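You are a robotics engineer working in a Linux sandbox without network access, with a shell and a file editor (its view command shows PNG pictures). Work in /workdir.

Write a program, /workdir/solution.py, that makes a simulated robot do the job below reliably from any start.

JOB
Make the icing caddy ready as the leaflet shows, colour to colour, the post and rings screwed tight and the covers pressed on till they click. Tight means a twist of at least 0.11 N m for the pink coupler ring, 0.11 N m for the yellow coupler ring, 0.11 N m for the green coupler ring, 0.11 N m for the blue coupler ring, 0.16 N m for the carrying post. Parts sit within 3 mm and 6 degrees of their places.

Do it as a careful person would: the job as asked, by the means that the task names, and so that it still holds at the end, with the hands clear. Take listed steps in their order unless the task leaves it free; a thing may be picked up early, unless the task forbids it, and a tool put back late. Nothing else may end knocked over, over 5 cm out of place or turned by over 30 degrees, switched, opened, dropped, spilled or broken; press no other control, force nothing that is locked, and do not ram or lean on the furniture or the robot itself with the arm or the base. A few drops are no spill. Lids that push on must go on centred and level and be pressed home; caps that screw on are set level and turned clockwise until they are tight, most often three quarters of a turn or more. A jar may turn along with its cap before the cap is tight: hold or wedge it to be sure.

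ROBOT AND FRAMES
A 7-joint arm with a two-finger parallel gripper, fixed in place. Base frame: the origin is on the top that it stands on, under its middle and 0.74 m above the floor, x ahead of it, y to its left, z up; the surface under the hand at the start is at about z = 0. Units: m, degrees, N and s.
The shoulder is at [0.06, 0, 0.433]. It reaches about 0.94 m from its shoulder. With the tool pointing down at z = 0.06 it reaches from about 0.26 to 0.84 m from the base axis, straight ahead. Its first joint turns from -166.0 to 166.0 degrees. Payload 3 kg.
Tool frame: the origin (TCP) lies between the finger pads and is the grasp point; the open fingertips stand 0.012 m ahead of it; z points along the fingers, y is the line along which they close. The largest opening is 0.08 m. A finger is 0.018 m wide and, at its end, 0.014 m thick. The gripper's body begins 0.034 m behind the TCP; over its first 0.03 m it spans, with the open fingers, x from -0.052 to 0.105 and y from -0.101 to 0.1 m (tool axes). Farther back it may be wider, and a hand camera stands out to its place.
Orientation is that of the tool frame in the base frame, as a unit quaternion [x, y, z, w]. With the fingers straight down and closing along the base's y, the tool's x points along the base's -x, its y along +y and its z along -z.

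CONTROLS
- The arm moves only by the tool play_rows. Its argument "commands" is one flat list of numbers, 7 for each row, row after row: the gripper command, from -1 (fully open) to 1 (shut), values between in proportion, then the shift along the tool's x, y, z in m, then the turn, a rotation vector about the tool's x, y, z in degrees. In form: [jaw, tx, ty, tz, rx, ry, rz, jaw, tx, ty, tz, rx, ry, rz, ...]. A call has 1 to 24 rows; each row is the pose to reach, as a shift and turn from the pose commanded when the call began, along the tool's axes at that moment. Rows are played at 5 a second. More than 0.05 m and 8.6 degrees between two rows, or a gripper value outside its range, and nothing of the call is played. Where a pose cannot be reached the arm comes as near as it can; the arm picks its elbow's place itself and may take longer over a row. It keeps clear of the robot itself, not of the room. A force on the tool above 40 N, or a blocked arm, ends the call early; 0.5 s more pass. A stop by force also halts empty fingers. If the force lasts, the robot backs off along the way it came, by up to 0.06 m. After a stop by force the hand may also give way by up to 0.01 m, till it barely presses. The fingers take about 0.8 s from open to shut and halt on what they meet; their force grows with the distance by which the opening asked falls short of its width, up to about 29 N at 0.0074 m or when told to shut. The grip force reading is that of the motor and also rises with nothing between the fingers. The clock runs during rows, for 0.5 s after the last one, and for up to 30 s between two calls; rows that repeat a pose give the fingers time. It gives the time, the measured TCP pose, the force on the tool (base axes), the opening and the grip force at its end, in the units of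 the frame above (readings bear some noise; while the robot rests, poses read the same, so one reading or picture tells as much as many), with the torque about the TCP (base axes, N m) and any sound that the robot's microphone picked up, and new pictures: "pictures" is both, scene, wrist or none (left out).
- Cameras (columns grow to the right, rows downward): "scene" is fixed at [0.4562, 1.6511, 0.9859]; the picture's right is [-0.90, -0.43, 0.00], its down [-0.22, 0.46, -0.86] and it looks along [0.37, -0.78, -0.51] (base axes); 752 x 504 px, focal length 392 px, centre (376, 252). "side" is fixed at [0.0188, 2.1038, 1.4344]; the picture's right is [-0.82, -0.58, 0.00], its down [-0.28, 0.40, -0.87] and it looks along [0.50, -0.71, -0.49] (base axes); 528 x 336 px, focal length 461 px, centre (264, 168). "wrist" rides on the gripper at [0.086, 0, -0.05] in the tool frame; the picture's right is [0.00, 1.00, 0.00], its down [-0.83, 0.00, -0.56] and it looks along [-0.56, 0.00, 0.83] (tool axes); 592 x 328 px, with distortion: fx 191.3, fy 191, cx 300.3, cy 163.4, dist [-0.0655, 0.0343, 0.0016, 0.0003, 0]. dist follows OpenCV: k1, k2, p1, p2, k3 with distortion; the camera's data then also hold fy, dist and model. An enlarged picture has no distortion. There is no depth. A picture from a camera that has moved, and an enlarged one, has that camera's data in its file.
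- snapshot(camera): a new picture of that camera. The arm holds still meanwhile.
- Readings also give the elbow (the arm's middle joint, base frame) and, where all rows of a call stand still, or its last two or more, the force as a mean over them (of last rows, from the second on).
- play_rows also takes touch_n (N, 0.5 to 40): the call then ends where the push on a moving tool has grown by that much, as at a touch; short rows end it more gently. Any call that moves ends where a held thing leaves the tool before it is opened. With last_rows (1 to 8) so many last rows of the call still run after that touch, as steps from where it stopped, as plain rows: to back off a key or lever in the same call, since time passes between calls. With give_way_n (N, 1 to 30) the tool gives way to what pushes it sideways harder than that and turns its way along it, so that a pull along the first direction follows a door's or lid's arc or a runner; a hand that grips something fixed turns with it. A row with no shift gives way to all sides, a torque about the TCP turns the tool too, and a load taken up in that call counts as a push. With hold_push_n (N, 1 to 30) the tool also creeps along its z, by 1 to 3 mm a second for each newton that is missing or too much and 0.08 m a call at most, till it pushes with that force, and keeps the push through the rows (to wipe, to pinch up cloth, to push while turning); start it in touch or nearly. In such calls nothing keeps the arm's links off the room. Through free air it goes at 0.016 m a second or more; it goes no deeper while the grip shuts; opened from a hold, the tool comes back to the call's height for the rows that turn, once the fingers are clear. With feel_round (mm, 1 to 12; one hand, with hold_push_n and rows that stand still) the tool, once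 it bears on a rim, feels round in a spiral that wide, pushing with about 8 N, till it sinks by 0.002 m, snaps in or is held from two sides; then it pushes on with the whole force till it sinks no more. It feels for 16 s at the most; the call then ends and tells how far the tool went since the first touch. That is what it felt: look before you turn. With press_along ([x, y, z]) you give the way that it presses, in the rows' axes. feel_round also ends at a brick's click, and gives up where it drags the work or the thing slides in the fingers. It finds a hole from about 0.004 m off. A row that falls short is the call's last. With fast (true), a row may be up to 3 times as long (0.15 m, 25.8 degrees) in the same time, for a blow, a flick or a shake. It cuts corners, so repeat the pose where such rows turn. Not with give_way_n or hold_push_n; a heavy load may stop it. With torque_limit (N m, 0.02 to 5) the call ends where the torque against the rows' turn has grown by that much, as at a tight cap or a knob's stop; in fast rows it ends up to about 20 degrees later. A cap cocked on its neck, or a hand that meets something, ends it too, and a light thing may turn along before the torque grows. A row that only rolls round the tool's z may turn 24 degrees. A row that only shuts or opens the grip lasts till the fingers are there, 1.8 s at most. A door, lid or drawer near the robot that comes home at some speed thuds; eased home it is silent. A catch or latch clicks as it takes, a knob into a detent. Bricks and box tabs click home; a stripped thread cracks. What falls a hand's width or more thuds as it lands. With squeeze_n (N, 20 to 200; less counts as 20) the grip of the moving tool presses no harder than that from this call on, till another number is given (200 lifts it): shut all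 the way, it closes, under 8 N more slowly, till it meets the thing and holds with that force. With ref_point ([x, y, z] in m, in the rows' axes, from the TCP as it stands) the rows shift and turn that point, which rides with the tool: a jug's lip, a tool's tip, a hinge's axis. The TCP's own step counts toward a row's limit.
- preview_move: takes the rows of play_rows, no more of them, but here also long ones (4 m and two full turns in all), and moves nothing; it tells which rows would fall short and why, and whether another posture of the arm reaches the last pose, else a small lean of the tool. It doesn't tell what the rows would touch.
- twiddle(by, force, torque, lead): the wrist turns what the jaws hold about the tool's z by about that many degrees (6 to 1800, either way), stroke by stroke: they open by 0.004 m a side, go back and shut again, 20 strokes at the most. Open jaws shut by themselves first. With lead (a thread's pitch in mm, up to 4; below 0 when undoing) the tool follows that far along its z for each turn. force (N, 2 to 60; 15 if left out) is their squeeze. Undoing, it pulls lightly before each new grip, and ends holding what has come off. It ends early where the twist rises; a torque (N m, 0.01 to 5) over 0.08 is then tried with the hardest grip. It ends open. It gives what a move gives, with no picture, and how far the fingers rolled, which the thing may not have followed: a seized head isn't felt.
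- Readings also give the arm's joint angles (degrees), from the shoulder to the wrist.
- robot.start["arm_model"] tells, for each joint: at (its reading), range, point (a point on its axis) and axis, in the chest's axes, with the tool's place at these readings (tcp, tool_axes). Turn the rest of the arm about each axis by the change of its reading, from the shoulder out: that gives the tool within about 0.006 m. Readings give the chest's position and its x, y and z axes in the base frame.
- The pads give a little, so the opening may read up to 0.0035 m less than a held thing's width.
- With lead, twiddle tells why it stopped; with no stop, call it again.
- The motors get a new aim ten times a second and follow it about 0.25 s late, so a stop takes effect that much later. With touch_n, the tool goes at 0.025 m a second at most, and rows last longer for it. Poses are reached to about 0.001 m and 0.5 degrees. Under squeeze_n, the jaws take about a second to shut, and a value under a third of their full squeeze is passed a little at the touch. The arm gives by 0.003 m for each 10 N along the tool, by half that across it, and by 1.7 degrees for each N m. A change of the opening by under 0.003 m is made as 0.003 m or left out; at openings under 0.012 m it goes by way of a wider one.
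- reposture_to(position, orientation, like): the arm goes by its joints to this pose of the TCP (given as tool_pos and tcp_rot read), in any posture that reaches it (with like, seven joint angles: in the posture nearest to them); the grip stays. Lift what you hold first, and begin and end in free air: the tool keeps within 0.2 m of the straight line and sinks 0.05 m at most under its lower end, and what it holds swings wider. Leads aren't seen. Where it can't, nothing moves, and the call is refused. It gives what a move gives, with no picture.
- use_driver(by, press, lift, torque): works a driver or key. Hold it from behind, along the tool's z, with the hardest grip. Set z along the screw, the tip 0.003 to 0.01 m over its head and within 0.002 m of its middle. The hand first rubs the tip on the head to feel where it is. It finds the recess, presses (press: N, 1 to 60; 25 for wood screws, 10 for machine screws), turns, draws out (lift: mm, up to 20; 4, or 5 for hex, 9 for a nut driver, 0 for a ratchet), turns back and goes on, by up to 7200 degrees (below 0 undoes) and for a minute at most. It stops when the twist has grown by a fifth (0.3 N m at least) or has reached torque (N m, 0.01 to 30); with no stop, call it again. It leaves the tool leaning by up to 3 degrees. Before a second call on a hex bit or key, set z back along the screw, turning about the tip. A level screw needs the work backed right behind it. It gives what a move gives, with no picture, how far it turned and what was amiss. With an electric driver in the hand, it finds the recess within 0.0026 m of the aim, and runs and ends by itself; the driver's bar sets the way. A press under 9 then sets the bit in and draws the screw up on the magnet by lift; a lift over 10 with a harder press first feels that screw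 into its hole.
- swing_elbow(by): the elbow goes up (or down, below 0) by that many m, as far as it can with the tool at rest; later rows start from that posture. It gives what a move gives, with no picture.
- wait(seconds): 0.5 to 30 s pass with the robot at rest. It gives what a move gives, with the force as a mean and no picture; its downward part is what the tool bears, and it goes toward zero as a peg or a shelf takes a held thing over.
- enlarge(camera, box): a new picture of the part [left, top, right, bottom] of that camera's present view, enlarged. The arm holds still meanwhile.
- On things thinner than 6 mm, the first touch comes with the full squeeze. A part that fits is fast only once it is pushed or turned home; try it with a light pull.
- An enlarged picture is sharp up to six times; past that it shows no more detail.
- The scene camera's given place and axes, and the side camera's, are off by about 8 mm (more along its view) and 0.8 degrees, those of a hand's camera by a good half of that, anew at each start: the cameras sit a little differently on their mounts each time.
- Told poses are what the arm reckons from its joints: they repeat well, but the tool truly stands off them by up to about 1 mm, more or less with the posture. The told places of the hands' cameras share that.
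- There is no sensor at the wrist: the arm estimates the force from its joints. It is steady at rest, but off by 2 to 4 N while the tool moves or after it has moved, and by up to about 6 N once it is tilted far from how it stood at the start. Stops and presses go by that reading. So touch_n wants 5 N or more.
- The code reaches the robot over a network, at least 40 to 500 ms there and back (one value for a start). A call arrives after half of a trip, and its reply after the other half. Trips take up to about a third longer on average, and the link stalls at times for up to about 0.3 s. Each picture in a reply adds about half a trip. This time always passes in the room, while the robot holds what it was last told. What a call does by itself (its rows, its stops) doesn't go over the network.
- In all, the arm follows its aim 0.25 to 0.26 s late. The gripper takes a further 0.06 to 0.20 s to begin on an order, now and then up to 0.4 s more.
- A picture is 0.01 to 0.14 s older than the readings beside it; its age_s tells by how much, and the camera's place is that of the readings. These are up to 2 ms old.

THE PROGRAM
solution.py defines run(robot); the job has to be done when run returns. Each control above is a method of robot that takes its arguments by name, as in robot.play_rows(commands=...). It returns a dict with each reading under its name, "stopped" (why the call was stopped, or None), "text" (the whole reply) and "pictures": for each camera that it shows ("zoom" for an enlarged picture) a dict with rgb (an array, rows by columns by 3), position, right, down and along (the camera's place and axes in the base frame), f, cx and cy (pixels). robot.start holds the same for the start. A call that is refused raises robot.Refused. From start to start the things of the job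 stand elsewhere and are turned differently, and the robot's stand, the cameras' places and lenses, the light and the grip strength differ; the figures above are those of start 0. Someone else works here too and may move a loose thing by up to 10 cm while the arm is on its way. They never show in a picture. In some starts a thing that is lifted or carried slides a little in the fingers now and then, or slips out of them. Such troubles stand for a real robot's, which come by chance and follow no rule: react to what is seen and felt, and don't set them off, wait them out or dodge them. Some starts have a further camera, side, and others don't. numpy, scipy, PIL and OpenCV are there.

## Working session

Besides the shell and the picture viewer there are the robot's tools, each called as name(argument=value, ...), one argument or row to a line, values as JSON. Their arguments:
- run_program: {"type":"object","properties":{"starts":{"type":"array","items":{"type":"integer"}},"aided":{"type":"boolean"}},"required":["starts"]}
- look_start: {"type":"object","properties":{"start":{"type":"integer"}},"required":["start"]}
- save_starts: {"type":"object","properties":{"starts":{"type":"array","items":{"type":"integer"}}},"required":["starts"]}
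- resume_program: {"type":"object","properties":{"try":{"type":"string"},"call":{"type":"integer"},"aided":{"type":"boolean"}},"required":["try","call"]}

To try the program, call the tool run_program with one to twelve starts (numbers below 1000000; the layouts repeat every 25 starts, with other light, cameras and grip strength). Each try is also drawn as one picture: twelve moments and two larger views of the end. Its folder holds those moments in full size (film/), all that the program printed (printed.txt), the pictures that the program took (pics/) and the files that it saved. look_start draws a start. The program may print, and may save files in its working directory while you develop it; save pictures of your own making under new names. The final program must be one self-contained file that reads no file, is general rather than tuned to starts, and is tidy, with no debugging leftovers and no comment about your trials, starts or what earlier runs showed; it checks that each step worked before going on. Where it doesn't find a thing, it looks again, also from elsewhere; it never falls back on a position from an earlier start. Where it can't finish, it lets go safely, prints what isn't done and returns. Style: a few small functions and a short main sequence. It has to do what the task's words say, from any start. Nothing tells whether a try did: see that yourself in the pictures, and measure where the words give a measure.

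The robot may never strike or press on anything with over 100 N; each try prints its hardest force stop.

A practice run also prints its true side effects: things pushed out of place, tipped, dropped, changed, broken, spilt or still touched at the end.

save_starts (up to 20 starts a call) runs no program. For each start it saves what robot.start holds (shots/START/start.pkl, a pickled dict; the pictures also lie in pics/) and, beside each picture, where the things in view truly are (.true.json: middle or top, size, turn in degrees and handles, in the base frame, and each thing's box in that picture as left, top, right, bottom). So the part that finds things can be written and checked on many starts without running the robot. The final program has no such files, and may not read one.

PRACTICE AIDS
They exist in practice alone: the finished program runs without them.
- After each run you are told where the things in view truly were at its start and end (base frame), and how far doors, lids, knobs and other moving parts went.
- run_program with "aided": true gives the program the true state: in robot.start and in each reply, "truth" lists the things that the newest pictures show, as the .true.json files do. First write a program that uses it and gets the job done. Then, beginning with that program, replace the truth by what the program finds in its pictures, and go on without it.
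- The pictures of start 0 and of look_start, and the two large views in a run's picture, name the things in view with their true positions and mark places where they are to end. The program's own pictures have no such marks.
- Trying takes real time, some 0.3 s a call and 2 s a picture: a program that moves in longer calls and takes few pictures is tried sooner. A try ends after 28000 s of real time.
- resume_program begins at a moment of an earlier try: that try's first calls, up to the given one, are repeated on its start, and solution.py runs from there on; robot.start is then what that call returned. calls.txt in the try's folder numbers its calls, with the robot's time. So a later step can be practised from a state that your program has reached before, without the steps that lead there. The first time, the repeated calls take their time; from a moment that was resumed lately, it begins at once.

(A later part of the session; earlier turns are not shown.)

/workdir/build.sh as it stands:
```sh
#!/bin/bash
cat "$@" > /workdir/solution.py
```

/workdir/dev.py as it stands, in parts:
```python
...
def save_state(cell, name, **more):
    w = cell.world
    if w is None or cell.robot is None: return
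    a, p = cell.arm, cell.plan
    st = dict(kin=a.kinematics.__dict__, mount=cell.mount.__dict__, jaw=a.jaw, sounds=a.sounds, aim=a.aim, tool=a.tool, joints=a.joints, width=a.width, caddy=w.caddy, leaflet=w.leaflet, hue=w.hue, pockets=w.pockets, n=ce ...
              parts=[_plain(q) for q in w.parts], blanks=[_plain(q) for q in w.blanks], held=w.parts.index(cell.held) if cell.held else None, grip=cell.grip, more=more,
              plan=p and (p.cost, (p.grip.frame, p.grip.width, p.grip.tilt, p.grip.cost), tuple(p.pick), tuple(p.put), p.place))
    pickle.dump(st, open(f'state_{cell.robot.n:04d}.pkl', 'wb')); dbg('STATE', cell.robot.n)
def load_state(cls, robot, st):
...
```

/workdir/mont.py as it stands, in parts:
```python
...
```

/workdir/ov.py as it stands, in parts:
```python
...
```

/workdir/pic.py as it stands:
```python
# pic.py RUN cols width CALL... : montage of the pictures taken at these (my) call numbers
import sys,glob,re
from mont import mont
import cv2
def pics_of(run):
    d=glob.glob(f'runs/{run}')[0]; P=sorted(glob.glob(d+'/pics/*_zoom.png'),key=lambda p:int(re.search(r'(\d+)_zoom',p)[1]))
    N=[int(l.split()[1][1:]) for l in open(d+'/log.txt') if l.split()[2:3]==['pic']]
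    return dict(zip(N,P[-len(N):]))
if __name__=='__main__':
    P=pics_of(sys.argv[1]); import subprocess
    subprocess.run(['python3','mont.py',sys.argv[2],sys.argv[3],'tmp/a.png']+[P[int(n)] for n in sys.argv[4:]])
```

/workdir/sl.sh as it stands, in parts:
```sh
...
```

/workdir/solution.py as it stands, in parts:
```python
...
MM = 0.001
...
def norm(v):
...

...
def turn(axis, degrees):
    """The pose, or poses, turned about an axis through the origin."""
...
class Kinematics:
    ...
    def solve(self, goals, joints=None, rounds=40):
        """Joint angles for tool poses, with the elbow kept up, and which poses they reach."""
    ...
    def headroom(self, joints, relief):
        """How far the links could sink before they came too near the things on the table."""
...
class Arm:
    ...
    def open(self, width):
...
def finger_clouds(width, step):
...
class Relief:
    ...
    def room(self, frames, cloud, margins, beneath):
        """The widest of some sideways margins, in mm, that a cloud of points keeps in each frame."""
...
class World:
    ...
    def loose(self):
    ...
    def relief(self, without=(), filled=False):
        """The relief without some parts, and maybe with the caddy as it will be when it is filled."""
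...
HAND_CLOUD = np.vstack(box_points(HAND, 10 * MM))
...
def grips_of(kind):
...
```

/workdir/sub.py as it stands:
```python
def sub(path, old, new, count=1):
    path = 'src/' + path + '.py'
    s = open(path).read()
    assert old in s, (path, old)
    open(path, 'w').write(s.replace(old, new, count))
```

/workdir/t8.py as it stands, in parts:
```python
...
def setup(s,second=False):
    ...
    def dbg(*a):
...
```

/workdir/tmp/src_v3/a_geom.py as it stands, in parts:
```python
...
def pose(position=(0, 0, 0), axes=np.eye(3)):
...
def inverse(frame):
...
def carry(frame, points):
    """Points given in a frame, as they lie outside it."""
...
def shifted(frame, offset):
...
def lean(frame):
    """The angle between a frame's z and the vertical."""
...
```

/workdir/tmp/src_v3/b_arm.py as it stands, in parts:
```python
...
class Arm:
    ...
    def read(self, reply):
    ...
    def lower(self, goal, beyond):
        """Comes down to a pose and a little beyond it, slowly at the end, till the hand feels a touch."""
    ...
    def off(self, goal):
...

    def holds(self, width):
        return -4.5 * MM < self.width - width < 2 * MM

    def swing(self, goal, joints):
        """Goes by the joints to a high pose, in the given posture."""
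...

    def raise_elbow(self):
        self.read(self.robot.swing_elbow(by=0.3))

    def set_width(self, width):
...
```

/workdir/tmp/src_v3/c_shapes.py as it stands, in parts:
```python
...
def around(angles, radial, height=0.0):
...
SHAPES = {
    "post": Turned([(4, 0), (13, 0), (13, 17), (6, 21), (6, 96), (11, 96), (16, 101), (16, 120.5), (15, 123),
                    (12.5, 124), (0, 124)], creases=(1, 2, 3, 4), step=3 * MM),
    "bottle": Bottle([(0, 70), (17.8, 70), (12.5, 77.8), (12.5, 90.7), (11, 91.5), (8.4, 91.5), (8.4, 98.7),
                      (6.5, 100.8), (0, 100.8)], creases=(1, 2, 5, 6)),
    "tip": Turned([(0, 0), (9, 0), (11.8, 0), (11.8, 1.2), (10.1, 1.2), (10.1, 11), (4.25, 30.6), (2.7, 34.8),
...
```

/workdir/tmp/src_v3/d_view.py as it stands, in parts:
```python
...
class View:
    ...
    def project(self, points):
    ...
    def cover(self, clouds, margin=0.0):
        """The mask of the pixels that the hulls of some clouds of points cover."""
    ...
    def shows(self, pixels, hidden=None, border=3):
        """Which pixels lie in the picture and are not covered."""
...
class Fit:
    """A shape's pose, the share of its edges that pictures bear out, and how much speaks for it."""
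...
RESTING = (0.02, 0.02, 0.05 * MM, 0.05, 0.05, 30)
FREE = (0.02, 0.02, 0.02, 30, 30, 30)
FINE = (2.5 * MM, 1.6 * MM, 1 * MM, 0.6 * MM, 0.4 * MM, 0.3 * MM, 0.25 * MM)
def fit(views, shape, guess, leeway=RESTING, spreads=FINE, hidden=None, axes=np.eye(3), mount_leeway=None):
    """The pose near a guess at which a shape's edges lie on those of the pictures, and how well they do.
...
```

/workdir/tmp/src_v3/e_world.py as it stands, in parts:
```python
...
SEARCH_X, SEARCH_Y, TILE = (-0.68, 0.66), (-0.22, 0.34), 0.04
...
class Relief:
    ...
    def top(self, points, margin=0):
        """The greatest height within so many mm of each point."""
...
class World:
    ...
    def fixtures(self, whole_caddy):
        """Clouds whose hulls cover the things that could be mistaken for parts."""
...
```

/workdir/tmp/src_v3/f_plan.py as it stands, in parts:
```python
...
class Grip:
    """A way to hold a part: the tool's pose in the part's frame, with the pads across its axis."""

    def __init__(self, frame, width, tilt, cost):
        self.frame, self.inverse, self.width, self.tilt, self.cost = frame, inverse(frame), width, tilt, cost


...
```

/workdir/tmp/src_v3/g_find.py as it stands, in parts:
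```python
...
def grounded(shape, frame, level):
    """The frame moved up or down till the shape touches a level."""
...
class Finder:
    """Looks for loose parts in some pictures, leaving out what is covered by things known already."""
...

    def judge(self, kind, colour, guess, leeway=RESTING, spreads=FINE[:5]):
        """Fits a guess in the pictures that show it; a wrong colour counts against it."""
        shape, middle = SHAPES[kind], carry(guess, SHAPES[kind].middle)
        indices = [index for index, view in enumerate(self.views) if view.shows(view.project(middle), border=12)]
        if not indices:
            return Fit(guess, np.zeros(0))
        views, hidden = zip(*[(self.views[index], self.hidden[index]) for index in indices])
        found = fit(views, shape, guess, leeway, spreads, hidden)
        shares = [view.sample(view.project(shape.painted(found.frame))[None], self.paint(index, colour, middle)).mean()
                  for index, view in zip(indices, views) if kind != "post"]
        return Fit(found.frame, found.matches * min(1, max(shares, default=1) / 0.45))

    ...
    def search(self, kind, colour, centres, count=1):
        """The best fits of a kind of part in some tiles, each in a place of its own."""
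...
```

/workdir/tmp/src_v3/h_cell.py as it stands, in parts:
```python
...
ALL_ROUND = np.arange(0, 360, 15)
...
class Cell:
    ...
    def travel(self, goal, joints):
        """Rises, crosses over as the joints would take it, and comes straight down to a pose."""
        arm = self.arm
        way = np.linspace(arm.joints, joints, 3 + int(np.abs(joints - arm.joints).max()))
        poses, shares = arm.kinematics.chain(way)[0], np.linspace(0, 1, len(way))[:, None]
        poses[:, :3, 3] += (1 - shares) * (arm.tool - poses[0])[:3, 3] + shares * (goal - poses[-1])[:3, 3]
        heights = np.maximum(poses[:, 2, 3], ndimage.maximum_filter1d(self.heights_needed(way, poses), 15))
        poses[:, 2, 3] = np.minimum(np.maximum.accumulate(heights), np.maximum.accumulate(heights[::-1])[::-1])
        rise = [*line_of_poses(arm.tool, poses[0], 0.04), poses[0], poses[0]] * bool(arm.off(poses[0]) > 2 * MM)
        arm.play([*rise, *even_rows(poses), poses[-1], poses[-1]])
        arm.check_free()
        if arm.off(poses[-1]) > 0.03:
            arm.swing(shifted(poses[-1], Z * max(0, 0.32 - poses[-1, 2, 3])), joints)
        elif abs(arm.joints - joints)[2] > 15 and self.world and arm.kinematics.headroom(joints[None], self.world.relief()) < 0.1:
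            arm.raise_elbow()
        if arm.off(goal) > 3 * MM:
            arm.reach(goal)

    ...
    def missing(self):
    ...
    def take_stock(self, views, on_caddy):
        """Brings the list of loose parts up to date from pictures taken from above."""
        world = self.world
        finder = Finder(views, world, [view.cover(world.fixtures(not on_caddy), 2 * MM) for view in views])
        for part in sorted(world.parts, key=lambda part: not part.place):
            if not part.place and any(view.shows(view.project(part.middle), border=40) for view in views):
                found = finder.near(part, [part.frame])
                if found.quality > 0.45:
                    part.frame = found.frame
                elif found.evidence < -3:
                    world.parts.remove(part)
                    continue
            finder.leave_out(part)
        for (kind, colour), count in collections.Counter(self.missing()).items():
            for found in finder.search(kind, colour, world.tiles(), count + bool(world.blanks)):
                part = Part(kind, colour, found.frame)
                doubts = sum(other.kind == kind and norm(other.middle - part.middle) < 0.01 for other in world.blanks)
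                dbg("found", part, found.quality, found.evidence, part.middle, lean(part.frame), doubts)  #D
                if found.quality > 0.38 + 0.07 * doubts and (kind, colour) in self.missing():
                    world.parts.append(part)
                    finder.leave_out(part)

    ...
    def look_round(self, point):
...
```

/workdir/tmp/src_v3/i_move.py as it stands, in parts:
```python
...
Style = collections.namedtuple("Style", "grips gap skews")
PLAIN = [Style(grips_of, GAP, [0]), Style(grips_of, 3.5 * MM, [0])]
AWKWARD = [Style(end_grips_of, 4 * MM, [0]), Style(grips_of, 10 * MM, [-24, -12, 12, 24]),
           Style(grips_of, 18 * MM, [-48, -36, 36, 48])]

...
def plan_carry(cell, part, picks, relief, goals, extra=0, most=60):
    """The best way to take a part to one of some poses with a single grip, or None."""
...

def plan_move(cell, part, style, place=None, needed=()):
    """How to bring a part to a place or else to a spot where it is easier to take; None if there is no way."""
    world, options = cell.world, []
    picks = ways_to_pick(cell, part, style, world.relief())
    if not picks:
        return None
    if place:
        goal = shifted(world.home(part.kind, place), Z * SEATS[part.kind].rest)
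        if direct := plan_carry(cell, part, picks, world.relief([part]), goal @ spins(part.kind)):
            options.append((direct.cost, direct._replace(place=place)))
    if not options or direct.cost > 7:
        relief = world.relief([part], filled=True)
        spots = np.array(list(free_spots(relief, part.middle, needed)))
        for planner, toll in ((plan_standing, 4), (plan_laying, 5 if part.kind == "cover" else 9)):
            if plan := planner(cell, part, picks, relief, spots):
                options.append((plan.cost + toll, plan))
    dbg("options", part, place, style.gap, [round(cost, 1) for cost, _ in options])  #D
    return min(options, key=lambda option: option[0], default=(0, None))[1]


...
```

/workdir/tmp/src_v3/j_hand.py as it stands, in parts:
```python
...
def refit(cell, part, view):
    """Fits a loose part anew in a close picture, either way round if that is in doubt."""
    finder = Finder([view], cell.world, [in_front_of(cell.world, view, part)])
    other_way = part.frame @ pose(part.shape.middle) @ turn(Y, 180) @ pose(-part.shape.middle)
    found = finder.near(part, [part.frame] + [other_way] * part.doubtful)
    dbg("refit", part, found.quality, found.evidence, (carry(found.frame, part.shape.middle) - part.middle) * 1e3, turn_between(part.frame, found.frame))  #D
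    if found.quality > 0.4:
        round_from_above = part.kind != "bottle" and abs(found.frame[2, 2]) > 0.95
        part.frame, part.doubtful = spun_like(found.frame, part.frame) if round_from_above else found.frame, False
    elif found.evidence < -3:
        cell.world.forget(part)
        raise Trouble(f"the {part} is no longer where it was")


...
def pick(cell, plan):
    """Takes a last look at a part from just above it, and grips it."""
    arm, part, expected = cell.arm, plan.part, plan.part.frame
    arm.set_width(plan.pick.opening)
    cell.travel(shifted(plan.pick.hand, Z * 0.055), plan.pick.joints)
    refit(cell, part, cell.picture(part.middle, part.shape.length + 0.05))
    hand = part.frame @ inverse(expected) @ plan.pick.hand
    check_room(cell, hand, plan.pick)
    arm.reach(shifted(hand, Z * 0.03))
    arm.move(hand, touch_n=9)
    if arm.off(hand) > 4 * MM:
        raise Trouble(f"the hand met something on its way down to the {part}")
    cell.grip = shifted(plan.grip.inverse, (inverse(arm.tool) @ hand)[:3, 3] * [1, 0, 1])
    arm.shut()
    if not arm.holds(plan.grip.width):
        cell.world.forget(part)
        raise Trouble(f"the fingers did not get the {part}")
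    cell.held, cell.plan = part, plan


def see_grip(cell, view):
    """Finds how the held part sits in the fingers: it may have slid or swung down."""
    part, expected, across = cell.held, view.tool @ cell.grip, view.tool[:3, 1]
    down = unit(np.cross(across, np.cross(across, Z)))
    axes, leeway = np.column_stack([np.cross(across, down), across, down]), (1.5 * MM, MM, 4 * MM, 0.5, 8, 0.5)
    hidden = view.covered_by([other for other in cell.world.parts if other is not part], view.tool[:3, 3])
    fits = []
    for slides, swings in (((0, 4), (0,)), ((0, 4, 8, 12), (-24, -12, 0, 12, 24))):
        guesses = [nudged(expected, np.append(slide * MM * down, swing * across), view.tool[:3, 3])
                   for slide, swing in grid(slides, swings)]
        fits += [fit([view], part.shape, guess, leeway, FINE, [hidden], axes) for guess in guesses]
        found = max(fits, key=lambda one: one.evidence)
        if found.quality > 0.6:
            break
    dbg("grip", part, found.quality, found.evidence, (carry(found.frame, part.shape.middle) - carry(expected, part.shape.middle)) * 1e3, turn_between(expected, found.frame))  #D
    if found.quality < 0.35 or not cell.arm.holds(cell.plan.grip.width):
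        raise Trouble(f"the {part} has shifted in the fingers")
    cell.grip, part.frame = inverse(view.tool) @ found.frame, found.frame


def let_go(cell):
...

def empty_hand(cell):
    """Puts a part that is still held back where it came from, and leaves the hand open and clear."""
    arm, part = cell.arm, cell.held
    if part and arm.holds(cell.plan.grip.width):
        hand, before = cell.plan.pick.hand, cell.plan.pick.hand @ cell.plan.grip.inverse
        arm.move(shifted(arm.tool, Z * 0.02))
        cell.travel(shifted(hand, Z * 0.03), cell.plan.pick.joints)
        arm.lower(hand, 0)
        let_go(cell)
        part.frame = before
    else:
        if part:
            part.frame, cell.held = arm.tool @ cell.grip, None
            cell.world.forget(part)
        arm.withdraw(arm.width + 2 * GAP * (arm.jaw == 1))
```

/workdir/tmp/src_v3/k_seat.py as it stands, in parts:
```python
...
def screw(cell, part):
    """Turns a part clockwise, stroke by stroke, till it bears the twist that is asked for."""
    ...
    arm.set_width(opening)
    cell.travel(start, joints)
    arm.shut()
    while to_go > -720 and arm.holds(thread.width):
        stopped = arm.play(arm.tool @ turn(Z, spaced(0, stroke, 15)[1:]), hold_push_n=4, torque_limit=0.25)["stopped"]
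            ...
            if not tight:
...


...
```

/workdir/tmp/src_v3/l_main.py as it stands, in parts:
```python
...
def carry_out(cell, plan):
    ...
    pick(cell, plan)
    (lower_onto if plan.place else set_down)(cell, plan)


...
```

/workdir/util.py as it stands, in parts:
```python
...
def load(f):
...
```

```bash
cd /workdir; cat > tmp/ed.py <<'EOF'
from sub import sub
sub('b_arm','[elbow + aside * axes[:, 3] for aside in (-0.06, 0, 0.06)]','[elbow + aside * axes[:, 3] - 0.014 * Z for aside in (-0.06, 0, 0.06)]')
EOF
python3 tmp/ed.py; ./build.sh src/[a-z]_*.py dev.py; cat > tmp/x.py <<'EOF'
import sys; sys.path.insert(0,'.')
import pickle,solution
from solution import *
solution.dbg=lambda *a:None
for f in ('runs/021_start7/state_0064.pkl','tmp/st6.pkl'):
  cell=load_state(Cell,None,pickle.load(open(f,'rb'))); W=cell.world; K=cell.arm.kinematics
  tip=max((p for p in W.parts if p.kind=='tip'),key=lambda p:norm(p.middle))
  rel=W.relief(set(W.loose())-{tip}); rel2=W.relief(); out=[]
  fr=tip.frame@turn(Z,np.arange(0,360,5))
  for g in grips_of('tip'):
    if not 20<abs(g.tilt)<66: continue
    H=fr@g.frame; j,ok=K.solve(H)
    if not ok.any(): continue
    f=rel.room(H,np.vstack(finger_clouds(g.width+.012,3*MM)),(2,3,4),.6*MM); b=rel.room(H,HAND_CLOUD,(5,9,15),4*MM)
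    hr=K.headroom(j,rel); hr2=K.headroom(j,rel2)
    for i in np.flatnonzero(ok&(f>0)&(b>0)): out.append((round(hr[i]*1e3),round(hr2[i]*1e3),g.tilt,(g.frame[:3,3]*1e3).round(),round(g.cost,1),j[i].round()))
  out.sort(key=lambda o:-o[0]); print(len(out))
  seen=set()
  for o in out:
    if (o[2],o[4]) not in seen and len(seen)<8: print(*o); seen.add((o[2],o[4]))
EOF
python3 tmp/x.py
```

```text
29
1 -6 -37.5 [ 7.  0. 17.] 3.7 [   3.   93.   -2.   37.  -14.   12. -159.]
-2 -7 -37.5 [ 5.  0. 19.] 3.9 [   3.   94.   -1.   37.   -4.   12. -173.]
-9 -47 -45.0 [ 6.  0. 18.] 3.9 [   4.   95.   -3.   38.   -5.    1. -171.]
-19 -19 -37.5 [ 2.  0. 22.] 3.5 [   3.   96.   -0.   32.   -4.   15. -174.]
-19 -19 -37.5 [ 4.  0. 18.] 2.9 [   3.   96.   -0.   32.   -4.   14. -174.]
-21 -46 -45.0 [ 4.  0. 19.] 3.0 [   4.   97.   -3.   36.   -6.    3. -170.]
141
18 11 -37.5 [ 7.  0. 17.] 3.7 [  35.   89.    0.   47.    2.    7. -183.]
16 16 -37.5 [ 5.  0. 19.] 3.9 [  36.   89.   -2.   46.   -8.    8. -167.]
12 -5 -45.0 [ 6.  0. 18.] 3.9 [  31.   91.   10.   47.    7.   -2. -201.]
11 11 -37.5 [ 2.  0. 22.] 3.5 [  36.   90.   -3.   43.  -18.   11. -153.]
10 10 -37.5 [ 4.  0. 18.] 2.9 [  36.   90.   -2.   44.   -8.    9. -167.]
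8 8 -30.0 [ 6.  0. 16.] 3.5 [  35.   90.    0.   39.    1.   20. -182.]
8 8 30.0 [-6.  0. 16.] 3.5 [35. 90.  0. 39.  1. 20. -2.]
7 -4 -45.0 [ 4.  0. 19.] 3.0 [  32.   92.   10.   45.    8.   -1. -202.]
```

```bash
cd /workdir; grep -h "REFUSED\| repo " runs/*/log.txt | cut -c1-260 | head; grep -h -i "refus" runs/*/printed.txt | cut -c1-260 | head -5; grep -h " swin " runs/02[01]*/log.txt | wc -l; grep -h -B1 " swin " runs/02[01]*/log.txt | grep -o "q \[[^]]*\]" | head -24 | paste - -
```

```text
   385 #312 play_rows 6r j1.00 [ 2.   0.  -1.9] [  0.1  -0.3 -20.3]  REFUSED row 2 steps farther than a row can; nothing moved
    67 #24 reposture_to {} REFUSED it found no way there; nothing moved
['Refused', 'start']
Refused: 596.0 is not a number from 0 to 592
Refused: it found no way there; nothing moved
38
q [-16  59  64 128  15   3 -95]	q [  33   29   15  120   89   36 -139]
q [ 55  71 -33  53  35  64  68]	q [ 45  66 -12  54  13  60  75]
q [  11   55   27   84  -33   42 -160]	q [  28   51    5   85   -7   37 -174]
q [  37   31   17  112  -14   39 -117]	q [  37   31   17  112  -14   39 -117]
q [ 91  31 -26 124  26  31  61]	q [ 81  29 -16 124  16  29  68]
q [ 93  39 -33 121 -51  16 -64]	q [ 70  34  -9 118 -71  28 -53]
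q [  -6   35   19  116  -21   33 -108]	q [   7   33    6  117   -7   31 -117]
q [  9  68 -20  66 -41  25 -92]	q [  9  68 -20  66 -41  25 -92]
q [  17   64   37   74  -26  113 -165]	q [  36   56    9   76   -8  108 -178]
q [ 30  26 -18 135  21  21 -74]	q [ 30  26 -18 135  21  21 -74]
q [ 47  38 -33 115  34  37   6]	q [ 29  33 -15 116  15  33  18]
q [   4   56   25   80  -22   57 -153]	q [   9   54   18   80  -16   56 -156]
```

```bash
cd /workdir; cat > tmp/ed.py <<'EOF'
from sub import sub
# propped fits
sub('d_view','''FREE = (0.02''','''PROPPED = (0.02, 0.02, 5 * MM, 8, 8, 30)
FREE = (0.02''')
sub('g_find','''    def judge(self, kind, colour, guess, leeway=RESTING, spreads=FINE[:5]):
        """Fits a guess in the pictures that show it; a wrong colour counts against it."""''','''    def judge(self, kind, colour, guess, spreads=FINE[:5]):
        """Fits a guess in the pictures that show it, aslant if it lies across a step; a wrong colour counts against it."""''')
sub('g_find','''        found = fit(views, shape, guess, leeway, spreads, hidden)
''','''        found = fit(views, shape, guess, RESTING, spreads, hidden)
        if np.ptp(self.world.floor.top(carry(found.frame, shape.skin[::7]))) > 2 * MM:
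            propped = fit(views, shape, found.frame, PROPPED, (4 * MM,) + spreads, hidden)
            found = propped if propped.quality > found.quality + 0.04 and propped.evidence > found.evidence else found
''')
# doubts
sub('h_cell','''                if found.quality > 0.38 + 0.07 * doubts and (kind, colour) in self.missing():''','''                alone = all(norm(other.middle - part.middle) > 0.02 for other in world.parts)
                if alone and found.quality > 0.38 + 0.07 * min(doubts, 3) and (kind, colour) in self.missing():''')
# shifting
sub('f_plan','''    """A way to hold a part: the tool's pose in the part's frame, with the pads across its axis."""

    def __init__(self, frame, width, tilt, cost):
        self.frame, self.inverse, self.width, self.tilt, self.cost = frame, inverse(frame), width, tilt, cost
''','''    """A way to hold a part: the tool's pose in the part's frame. A rough grip may close on any smaller width."""

    def __init__(self, frame, width, tilt, cost, rough=False):
        self.frame, self.inverse, self.width, self.tilt = frame, inverse(frame), width, tilt
        self.cost, self.rough = cost, rough

    def holds(self, opening):
        return (6 * MM if self.rough else self.width - 4.5 * MM) < opening < self.width + 2 * MM
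''')
sub('i_move','''def plan_move(cell''','''def plan_shifting(cell, part, picks, relief, spots):
    """The best way to pinch a part anyhow and to carry it, as it lies, to a free spot."""
    picks = {Grip(inverse(part.frame) @ pick.hand, pick.opening - 4 * MM, grip.tilt, 0, rough=True): pick
             for grip, pick in sorted(picks.items(), key=lambda item: item[1].cost)[:6]}
    goals = pose(spots)[:, None] @ turn(Z, ALL_ROUND) @ grounded(part.shape, shifted(part.frame, -part.middle), 0)
    return plan_carry(cell, part, picks, relief, goals.reshape(-1, 4, 4))


def plan_move(cell''')
sub('i_move','''        for planner, toll in ((plan_standing, 4), (plan_laying, 5 if part.kind == "cover" else 9)):
''','''        exact = (plan_standing, 4), (plan_laying, 5 if part.kind == "cover" else 9)
        for planner, toll in exact if style in PLAIN else [(plan_shifting, 0)]:
''')
sub('i_move','Style(grips_of, 18 * MM, [-48, -36, 36, 48])]','Style(grips_of, 16 * MM, [-72, -60, -48, -36, 36, 48, 60, 72])]')
sub('j_hand','if not arm.holds(plan.grip.width):','if not plan.grip.holds(arm.width):')
sub('j_hand','not cell.arm.holds(cell.plan.grip.width)','not cell.plan.grip.holds(cell.arm.width)')
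sub('j_hand','if part and arm.holds(cell.plan.grip.width):','if part and cell.plan.grip.holds(arm.width):')
sub('j_hand','''def empty_hand(''','''def shift_aside(cell, plan):
    """Puts a roughly held part down on a free spot, and looks for how it has come to lie."""
    arm, part = cell.arm, cell.held
    cell.travel(shifted(plan.put.hand, Z * 0.02), plan.put.joints)
    arm.lower(plan.put.hand, MM)
    let_go(cell)
    cell.world.parts.remove(part)
    cell.look_round(part.middle)


def empty_hand(''')
sub('l_main','(lower_onto if plan.place else set_down)(cell, plan)','(lower_onto if plan.place else shift_aside if plan.grip.rough else set_down)(cell, plan)')
sub('b_arm','''    def holds(self, width):
        return -4.5 * MM < self.width - width < 2 * MM

''','')
sub('k_seat','while to_go > -720 and arm.holds(thread.width):','while to_go > -720 and abs(arm.width - thread.width) < 4.5 * MM:')
# posture
sub('h_cell','''        elif abs(arm.joints - joints)[2] > 15 and self.world and arm.kinematics.headroom(joints[None], self.world.relief()) < 0.1:
            arm.raise_elbow()
''','''        elif self.world and abs(arm.joints - joints)[2] > 6 + 200 * arm.kinematics.headroom(joints[None], self.world.relief()):
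            arm.take_posture(joints)
''')
sub('b_arm','''    def raise_elbow(self):
        self.read(self.robot.swing_elbow(by=0.3))
''','''    def take_posture(self, joints):
        """Brings the elbow to where a plan has it, or at least up, with the tool staying where it is."""
        try:
            self.swing(self.tool, self.kinematics.solve(self.tool[None], joints)[0][0])
        except OutOfReach:
            self.read(self.robot.swing_elbow(by=0.3))
''')
EOF
python3 tmp/ed.py; sed -i 's/(p.grip.frame, p.grip.width, p.grip.tilt, p.grip.cost)/(p.grip.frame, p.grip.width, p.grip.tilt, p.grip.cost, p.grip.rough)/' dev.py; grep -n "holds(" src/*.py; ./build.sh src/[a-z]_*.py dev.py; timeout 500 python3 t8.py 7 4 2 | cut -c1-150
```

```text
src/f_plan.py:34:    def holds(self, opening):
src/j_hand.py:56:    if not plan.grip.holds(arm.width):
src/j_hand.py:77:    if found.quality < 0.35 or not cell.plan.grip.holds(cell.arm.width):
src/j_hand.py:117:    if part and cell.plan.grip.holds(arm.width):
start 7 missing [] minq 0.60 47s []
start 4 missing [] minq 0.56 31s []
        7 green bottle q0.54 ev52 [ 0.79 -0.04  0.06] 0
start 2 missing [] minq 0.54 49s ['tip [ 1. -1.  4.] lean 0/0']
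```

```bash
cd /workdir
(V=1 timeout 500 python3 t8.py 7 | grep -E "post|start" > tmp/o1 & V=1 timeout 500 python3 t8.py 2 | grep -E "tip|post" >tmp/o2; wait); cat tmp/o1 tmp/o2 | cut -c1-120; python3 - <<'EOF'
import json,glob
T={}
for f in glob.glob('shots/2/pics/*.true.json'):
    for x in json.load(open(f))['things']:
        if 'piping' in x['name']: T[tuple(x['centre'])]=x.get('tilt')
print(T)
EOF
```

```text
       31 post q0.68 ev90 [0.61 0.01 0.02] 96
start 7 missing [] minq 0.60 47s []
       32 post q0.57 ev71 [ 0.9  -0.    0.03] 96
       47 tip q0.74 ev77 [0.86 0.17 0.04] 0
       47 tip q0.63 ev73 [0.68 0.24 0.03] 0
       47 tip q0.66 ev60 [0.88 0.05 0.03] 0
       47 tip q0.66 ev60 [0.74 0.25 0.03] 0
start 2 missing [] minq 0.54 47s ['tip [ 1. -1.  4.] lean 0/0']
{(0.861, 0.168, 0.032): 0, (0.741, 0.25, 0.032): 0, (0.876, 0.053, 0.032): 0, (0.683, 0.237, 0.032): 0}
```

```bash
cd /workdir; cat > tmp/ed.py <<'EOF'
from sub import sub
sub('g_find','''            propped = fit(views, shape, found.frame, PROPPED, (4 * MM,) + spreads, hidden)
''','''            propped = fit(views, shape, found.frame, PROPPED, (4 * MM,) + spreads[:4], hidden)
            propped = fit(views, shape, settled(self.world.floor, shape, propped.frame), RESTING, spreads[1:], hidden)
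''')
sub('g_find','''@functools.cache
def resting_poses''','''def settled(floor, shape, frame):
    """The frame moved up or down till the shape touches the floor, whose steps may be a little off."""
    skin = carry(frame, shape.skin[::3])
    below = floor.top(skin + around(np.arange(0, 360, 90), 2.5 * MM)[:, None]).min(0)
    return shifted(frame, Z * (below - skin[:, 2]).max())


@functools.cache
def resting_poses''')
EOF
python3 tmp/ed.py; ./build.sh src/[a-z]_*.py dev.py; (V=1 timeout 500 python3 t8.py 7 | grep -E "post|start" > tmp/o1 & V=1 timeout 500 python3 t8.py 2 | grep -E "tip|post|start" >tmp/o2; wait); cat tmp/o1 tmp/o2 | cut -c1-120; ls runs/021_start7/state* | head -12 | tr '\n' ' '; ls runs/021_start4/state* | head -8 | tr '\n' ' '
```

```text
       32 post q0.65 ev83 [0.61 0.01 0.02] 96
start 7 missing [] minq 0.60 50s []
       33 post q0.57 ev72 [ 0.9  -0.    0.02] 96
       51 tip q0.63 ev73 [0.68 0.24 0.03] 0
       51 tip q0.62 ev70 [0.87 0.17 0.02] 122
       51 tip q0.66 ev60 [0.88 0.05 0.03] 0
       51 tip q0.66 ev60 [0.74 0.25 0.03] 0
start 2 missing [] minq 0.54 51s ['tip [  7.   4. -11.] lean 122/0']
runs/021_start7/state_0040.pkl runs/021_start7/state_0052.pkl runs/021_start7/state_0064.pkl runs/021_start7/state_0071.pkl runs/021_start7/state_0078.pkl runs/021_start7/state_0091.pkl runs/021_start7/state_0101.pkl runs/021_start7/state_0104.pkl runs/021_start7/state_0111.pkl runs/021_start7/state_0118.pkl runs/021_start7/state_0125.pkl runs/021_start7/state_0132.pkl runs/021_start4/state_0041.pkl runs/021_start4/state_0045.pkl runs/021_start4/state_0056.pkl runs/021_start4/state_0060.pkl runs/021_start4/state_0072.pkl runs/021_start4/state_0075.pkl runs/021_start4/state_0082.pkl runs/021_start4/state_0090.pkl 
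```

```bash
cd /workdir; cat ov.py | head -40; cat > tmp/x.py <<'EOF'
import sys; sys.path.insert(0,'.')
from t8 import *
cell,W,views=setup(2); solution.dbg=lambda *a:None
p=np.array([0.861,0.168,0.014]); print(carry(inverse(W.board),p))
F=Finder(views,W,[v.cover(W.fixtures(True),2*MM) for v in views])
f=F.judge('tip',None,pose(p)); print(f.quality,f.evidence,f.frame[:3,3]*1e3,lean(f.frame))
tiles=[]
for v in views:
    px=v.project(p+Z*.017)
    if v.shows(px,border=12):
        g=fit([v],SHAPES['tip'],pose(p)); print(px,g.quality,g.evidence,(g.frame[:3,3]-p)*1e3)
        im=np.ascontiguousarray(v.rgb.astype(np.uint8)[...,::-1]); x,y=px.astype(int)
        im=cv2.copyMakeBorder(im,50,50,50,50,0)[y:y+100,x:x+100]; tiles.append(cv2.resize(im,None,fx=4,fy=4))
cv2.imwrite('tmp/a.png',np.hstack(tiles))
EOF
python3 tmp/x.py
```

```text
from solution import *
import util, pickle, glob
def state(path):
    return load_state(Cell,None,pickle.load(open(path,'rb')))
def view(cell,path,width):
    return View(util.load(path),cell.mount,width)
def image(v,k=2):
    return cv2.resize(np.clip(v.rgb[:,:,::-1],0,255).astype(np.uint8),None,fx=k,fy=k,interpolation=cv2.INTER_CUBIC)
def draw(im,v,shape,frame,col=(0,0,255),k=2):
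    _,px,_=v.edges(shape,frame)
    for q in px: cv2.circle(im,tuple(((q+0.5)*k*8-4).astype(int)),8,col,-1,cv2.LINE_AA,3)
def sheet(ims,cols=2,path='tmp/a.png'):
    while len(ims)%cols: ims.append(ims[0]*0)
    cv2.imwrite(path,np.vstack([np.hstack(ims[i:i+cols]) for i in range(0,len(ims),cols)]))
[-0.27 -0.18  0.01]
0.7013152379172931 69.30250472097741 [863.34 168.18  14.  ] 0.0003125103121041318
[570.83 263.69] 0.7678581691587061 41.567973114933764 [ 2.92 -0.29  0.  ]
[461.05 135.85] 0.722797774154538 37.767339576080964 [2.13 0.5  0.  ]
```

View /workdir/tmp/a.png

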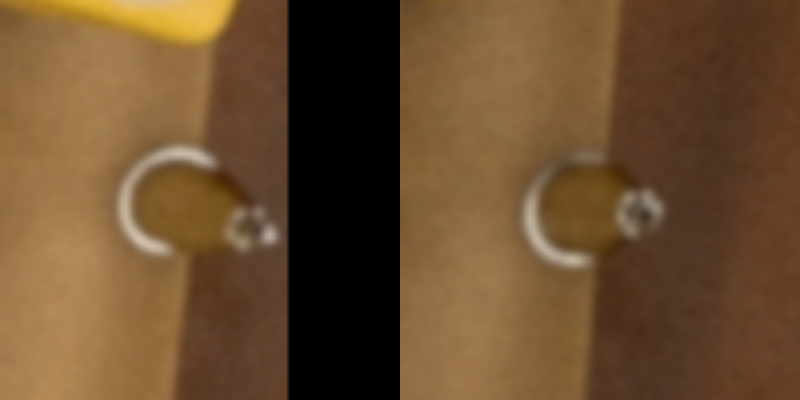

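```bash
cd /workdir; cat > tmp/ed.py <<'EOF'
from sub import sub
sub('g_find','''            found = propped if propped.quality > found.quality + 0.04 and propped.evidence > found.evidence else found
''','''            found = max(found, Fit(propped.frame, 0.9 * propped.matches), key=lambda one: one.evidence)
''')
sub('j_hand','''    """Fits a loose part anew in a close picture, either way round if that is in doubt."""''','''    """Fits a loose part anew in a close picture: either way round if that is in doubt, and anyhow if it fits badly."""''')
sub('j_hand','''    dbg("refit"''','''    if found.quality < 0.55:
        others = finder.search(part.kind, part.colour, [part.middle * [1, 1, 0] + Z * cell.world.floor.top(part.middle)])
        others = [one for one in others if one.quality > 0.5 and norm(carry(one.frame, part.shape.middle) - part.middle) < 0.025]
        found = max([found] + others, key=lambda one: one.evidence)
    dbg("refit"''')
EOF
python3 tmp/ed.py; ./build.sh src/[a-z]_*.py dev.py; (V=1 timeout 500 python3 t8.py 7 | grep -E "post|start" > tmp/o1 & V=1 timeout 500 python3 t8.py 2 | grep -E "post|start" >tmp/o2; wait); cat tmp/o1 tmp/o2 | cut -c1-120; cat res.sh; ./res.sh runs/021_start7/state_0064.pkl
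```

```text
       36 post q0.59 ev61 [0.61 0.01 0.02] 96
start 7 missing [] minq 0.59 55s []
       37 post q0.51 ev48 [ 0.9  -0.    0.02] 96
start 2 missing [] minq 0.51 55s []
#!/bin/bash
# res.sh statefile [exp.py] : build with embedded state
cat src/[a-z]_*.py dev.py > solution.py
python3 -c "
import base64,zlib,sys
print('STATE = pickle.loads(zlib.decompress(base64.b64decode(%r)))'%base64.b64encode(zlib.compress(open('$1','rb').read())))" >> solution.py
[ -n "$2" ] && cat $2 >> solution.py
true
```

resume_program(
  try="021_start7",
  call=64,
)

```text
start 7: the program ran to its end; ended at 1517 s after 547 calls; force stops 0; side effects: none; picture: runs/022_start7/film.png
truly, at the start (base frame, m): pink icing bottle middle [0.847, -0.011, 0.065], turned 4.0 degrees; star piping tip middle [0.853, -0.091, 0.032], turned -162.0 degrees; yellow icing bottle middle [0.819, 0.116, 0.065], turned 134.0 degrees; star piping tip middle [0.757, 0.262, 0.032], turned 151.0 degrees; green icing bottle middle [0.762, -0.144, 0.065], turned -28.0 degrees; star piping tip middle [0.916, 0.049, 0.032], turned 68.0 degrees; blue icing bottle middle [0.7, -0.038, 0.065], turned -138.0 degrees; star piping tip middle [0.424, 0.24, 0.032], turned -170.0 degrees; pink coupler ring middle [0.296, 0.409, 0.023], turned 42.0 degrees; pink tip cover middle [0.362, 0.264, 0.027], turned -47.0 degrees; yellow coupler ring middle [0.59, 0.443, 0.023], turned 166.0 degrees; yellow tip cover middle [0.324, 0.482, 0.028], turned -161.0 degrees; green coupler ring middle [0.548, 0.487, 0.023], turned -180.0 degrees; green tip cover middle [0.651, 0.344, 0.028], turned 174.0 degrees; blue coupler ring middle [0.433, 0.365, 0.023], turned -12.0 degrees; blue tip cover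 middle [0.384, 0.512, 0.028], turned -161.0 degrees
truly, at the end (base frame, m): pink icing bottle middle [0.676, 0.101, 0.075], turned 45.0 degrees; yellow icing bottle middle [0.619, 0.157, 0.075], turned 45.0 degrees; star piping tip middle [0.618, 0.157, 0.134], turned 99.0 degrees; green icing bottle middle [0.536, 0.24, 0.075], turned -45.0 degrees; blue icing bottle middle [0.48, 0.297, 0.075], turned -45.0 degrees; star piping tip middle [0.675, 0.101, 0.134], turned 7.0 degrees; pink coupler ring middle [0.676, 0.101, 0.113], turned -173.0 degrees; pink tip cover middle [0.676, 0.101, 0.139], turned -26.0 degrees; yellow coupler ring middle [0.619, 0.157, 0.113], turned 153.0 degrees; yellow tip cover middle [0.619, 0.157, 0.139], turned -44.0 degrees; green coupler ring middle [0.536, 0.24, 0.113], turned 74.0 degrees; green tip cover middle [0.536, 0.24, 0.139], turned -176.0 degrees; blue coupler ring middle [0.48, 0.297, 0.113], turned 174.0 degrees; blue tip cover middle [0.48, 0.297, 0.139], turned 74.0 degrees; carrying post middle [0.577, 0.199, 0.11], turned 120.0 degrees; icing caddy middle [0.582, 0.203, 0.038], turned 135.0 degrees
Trouble: things lie otherwise than was planned for
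The caddy is ready.
```

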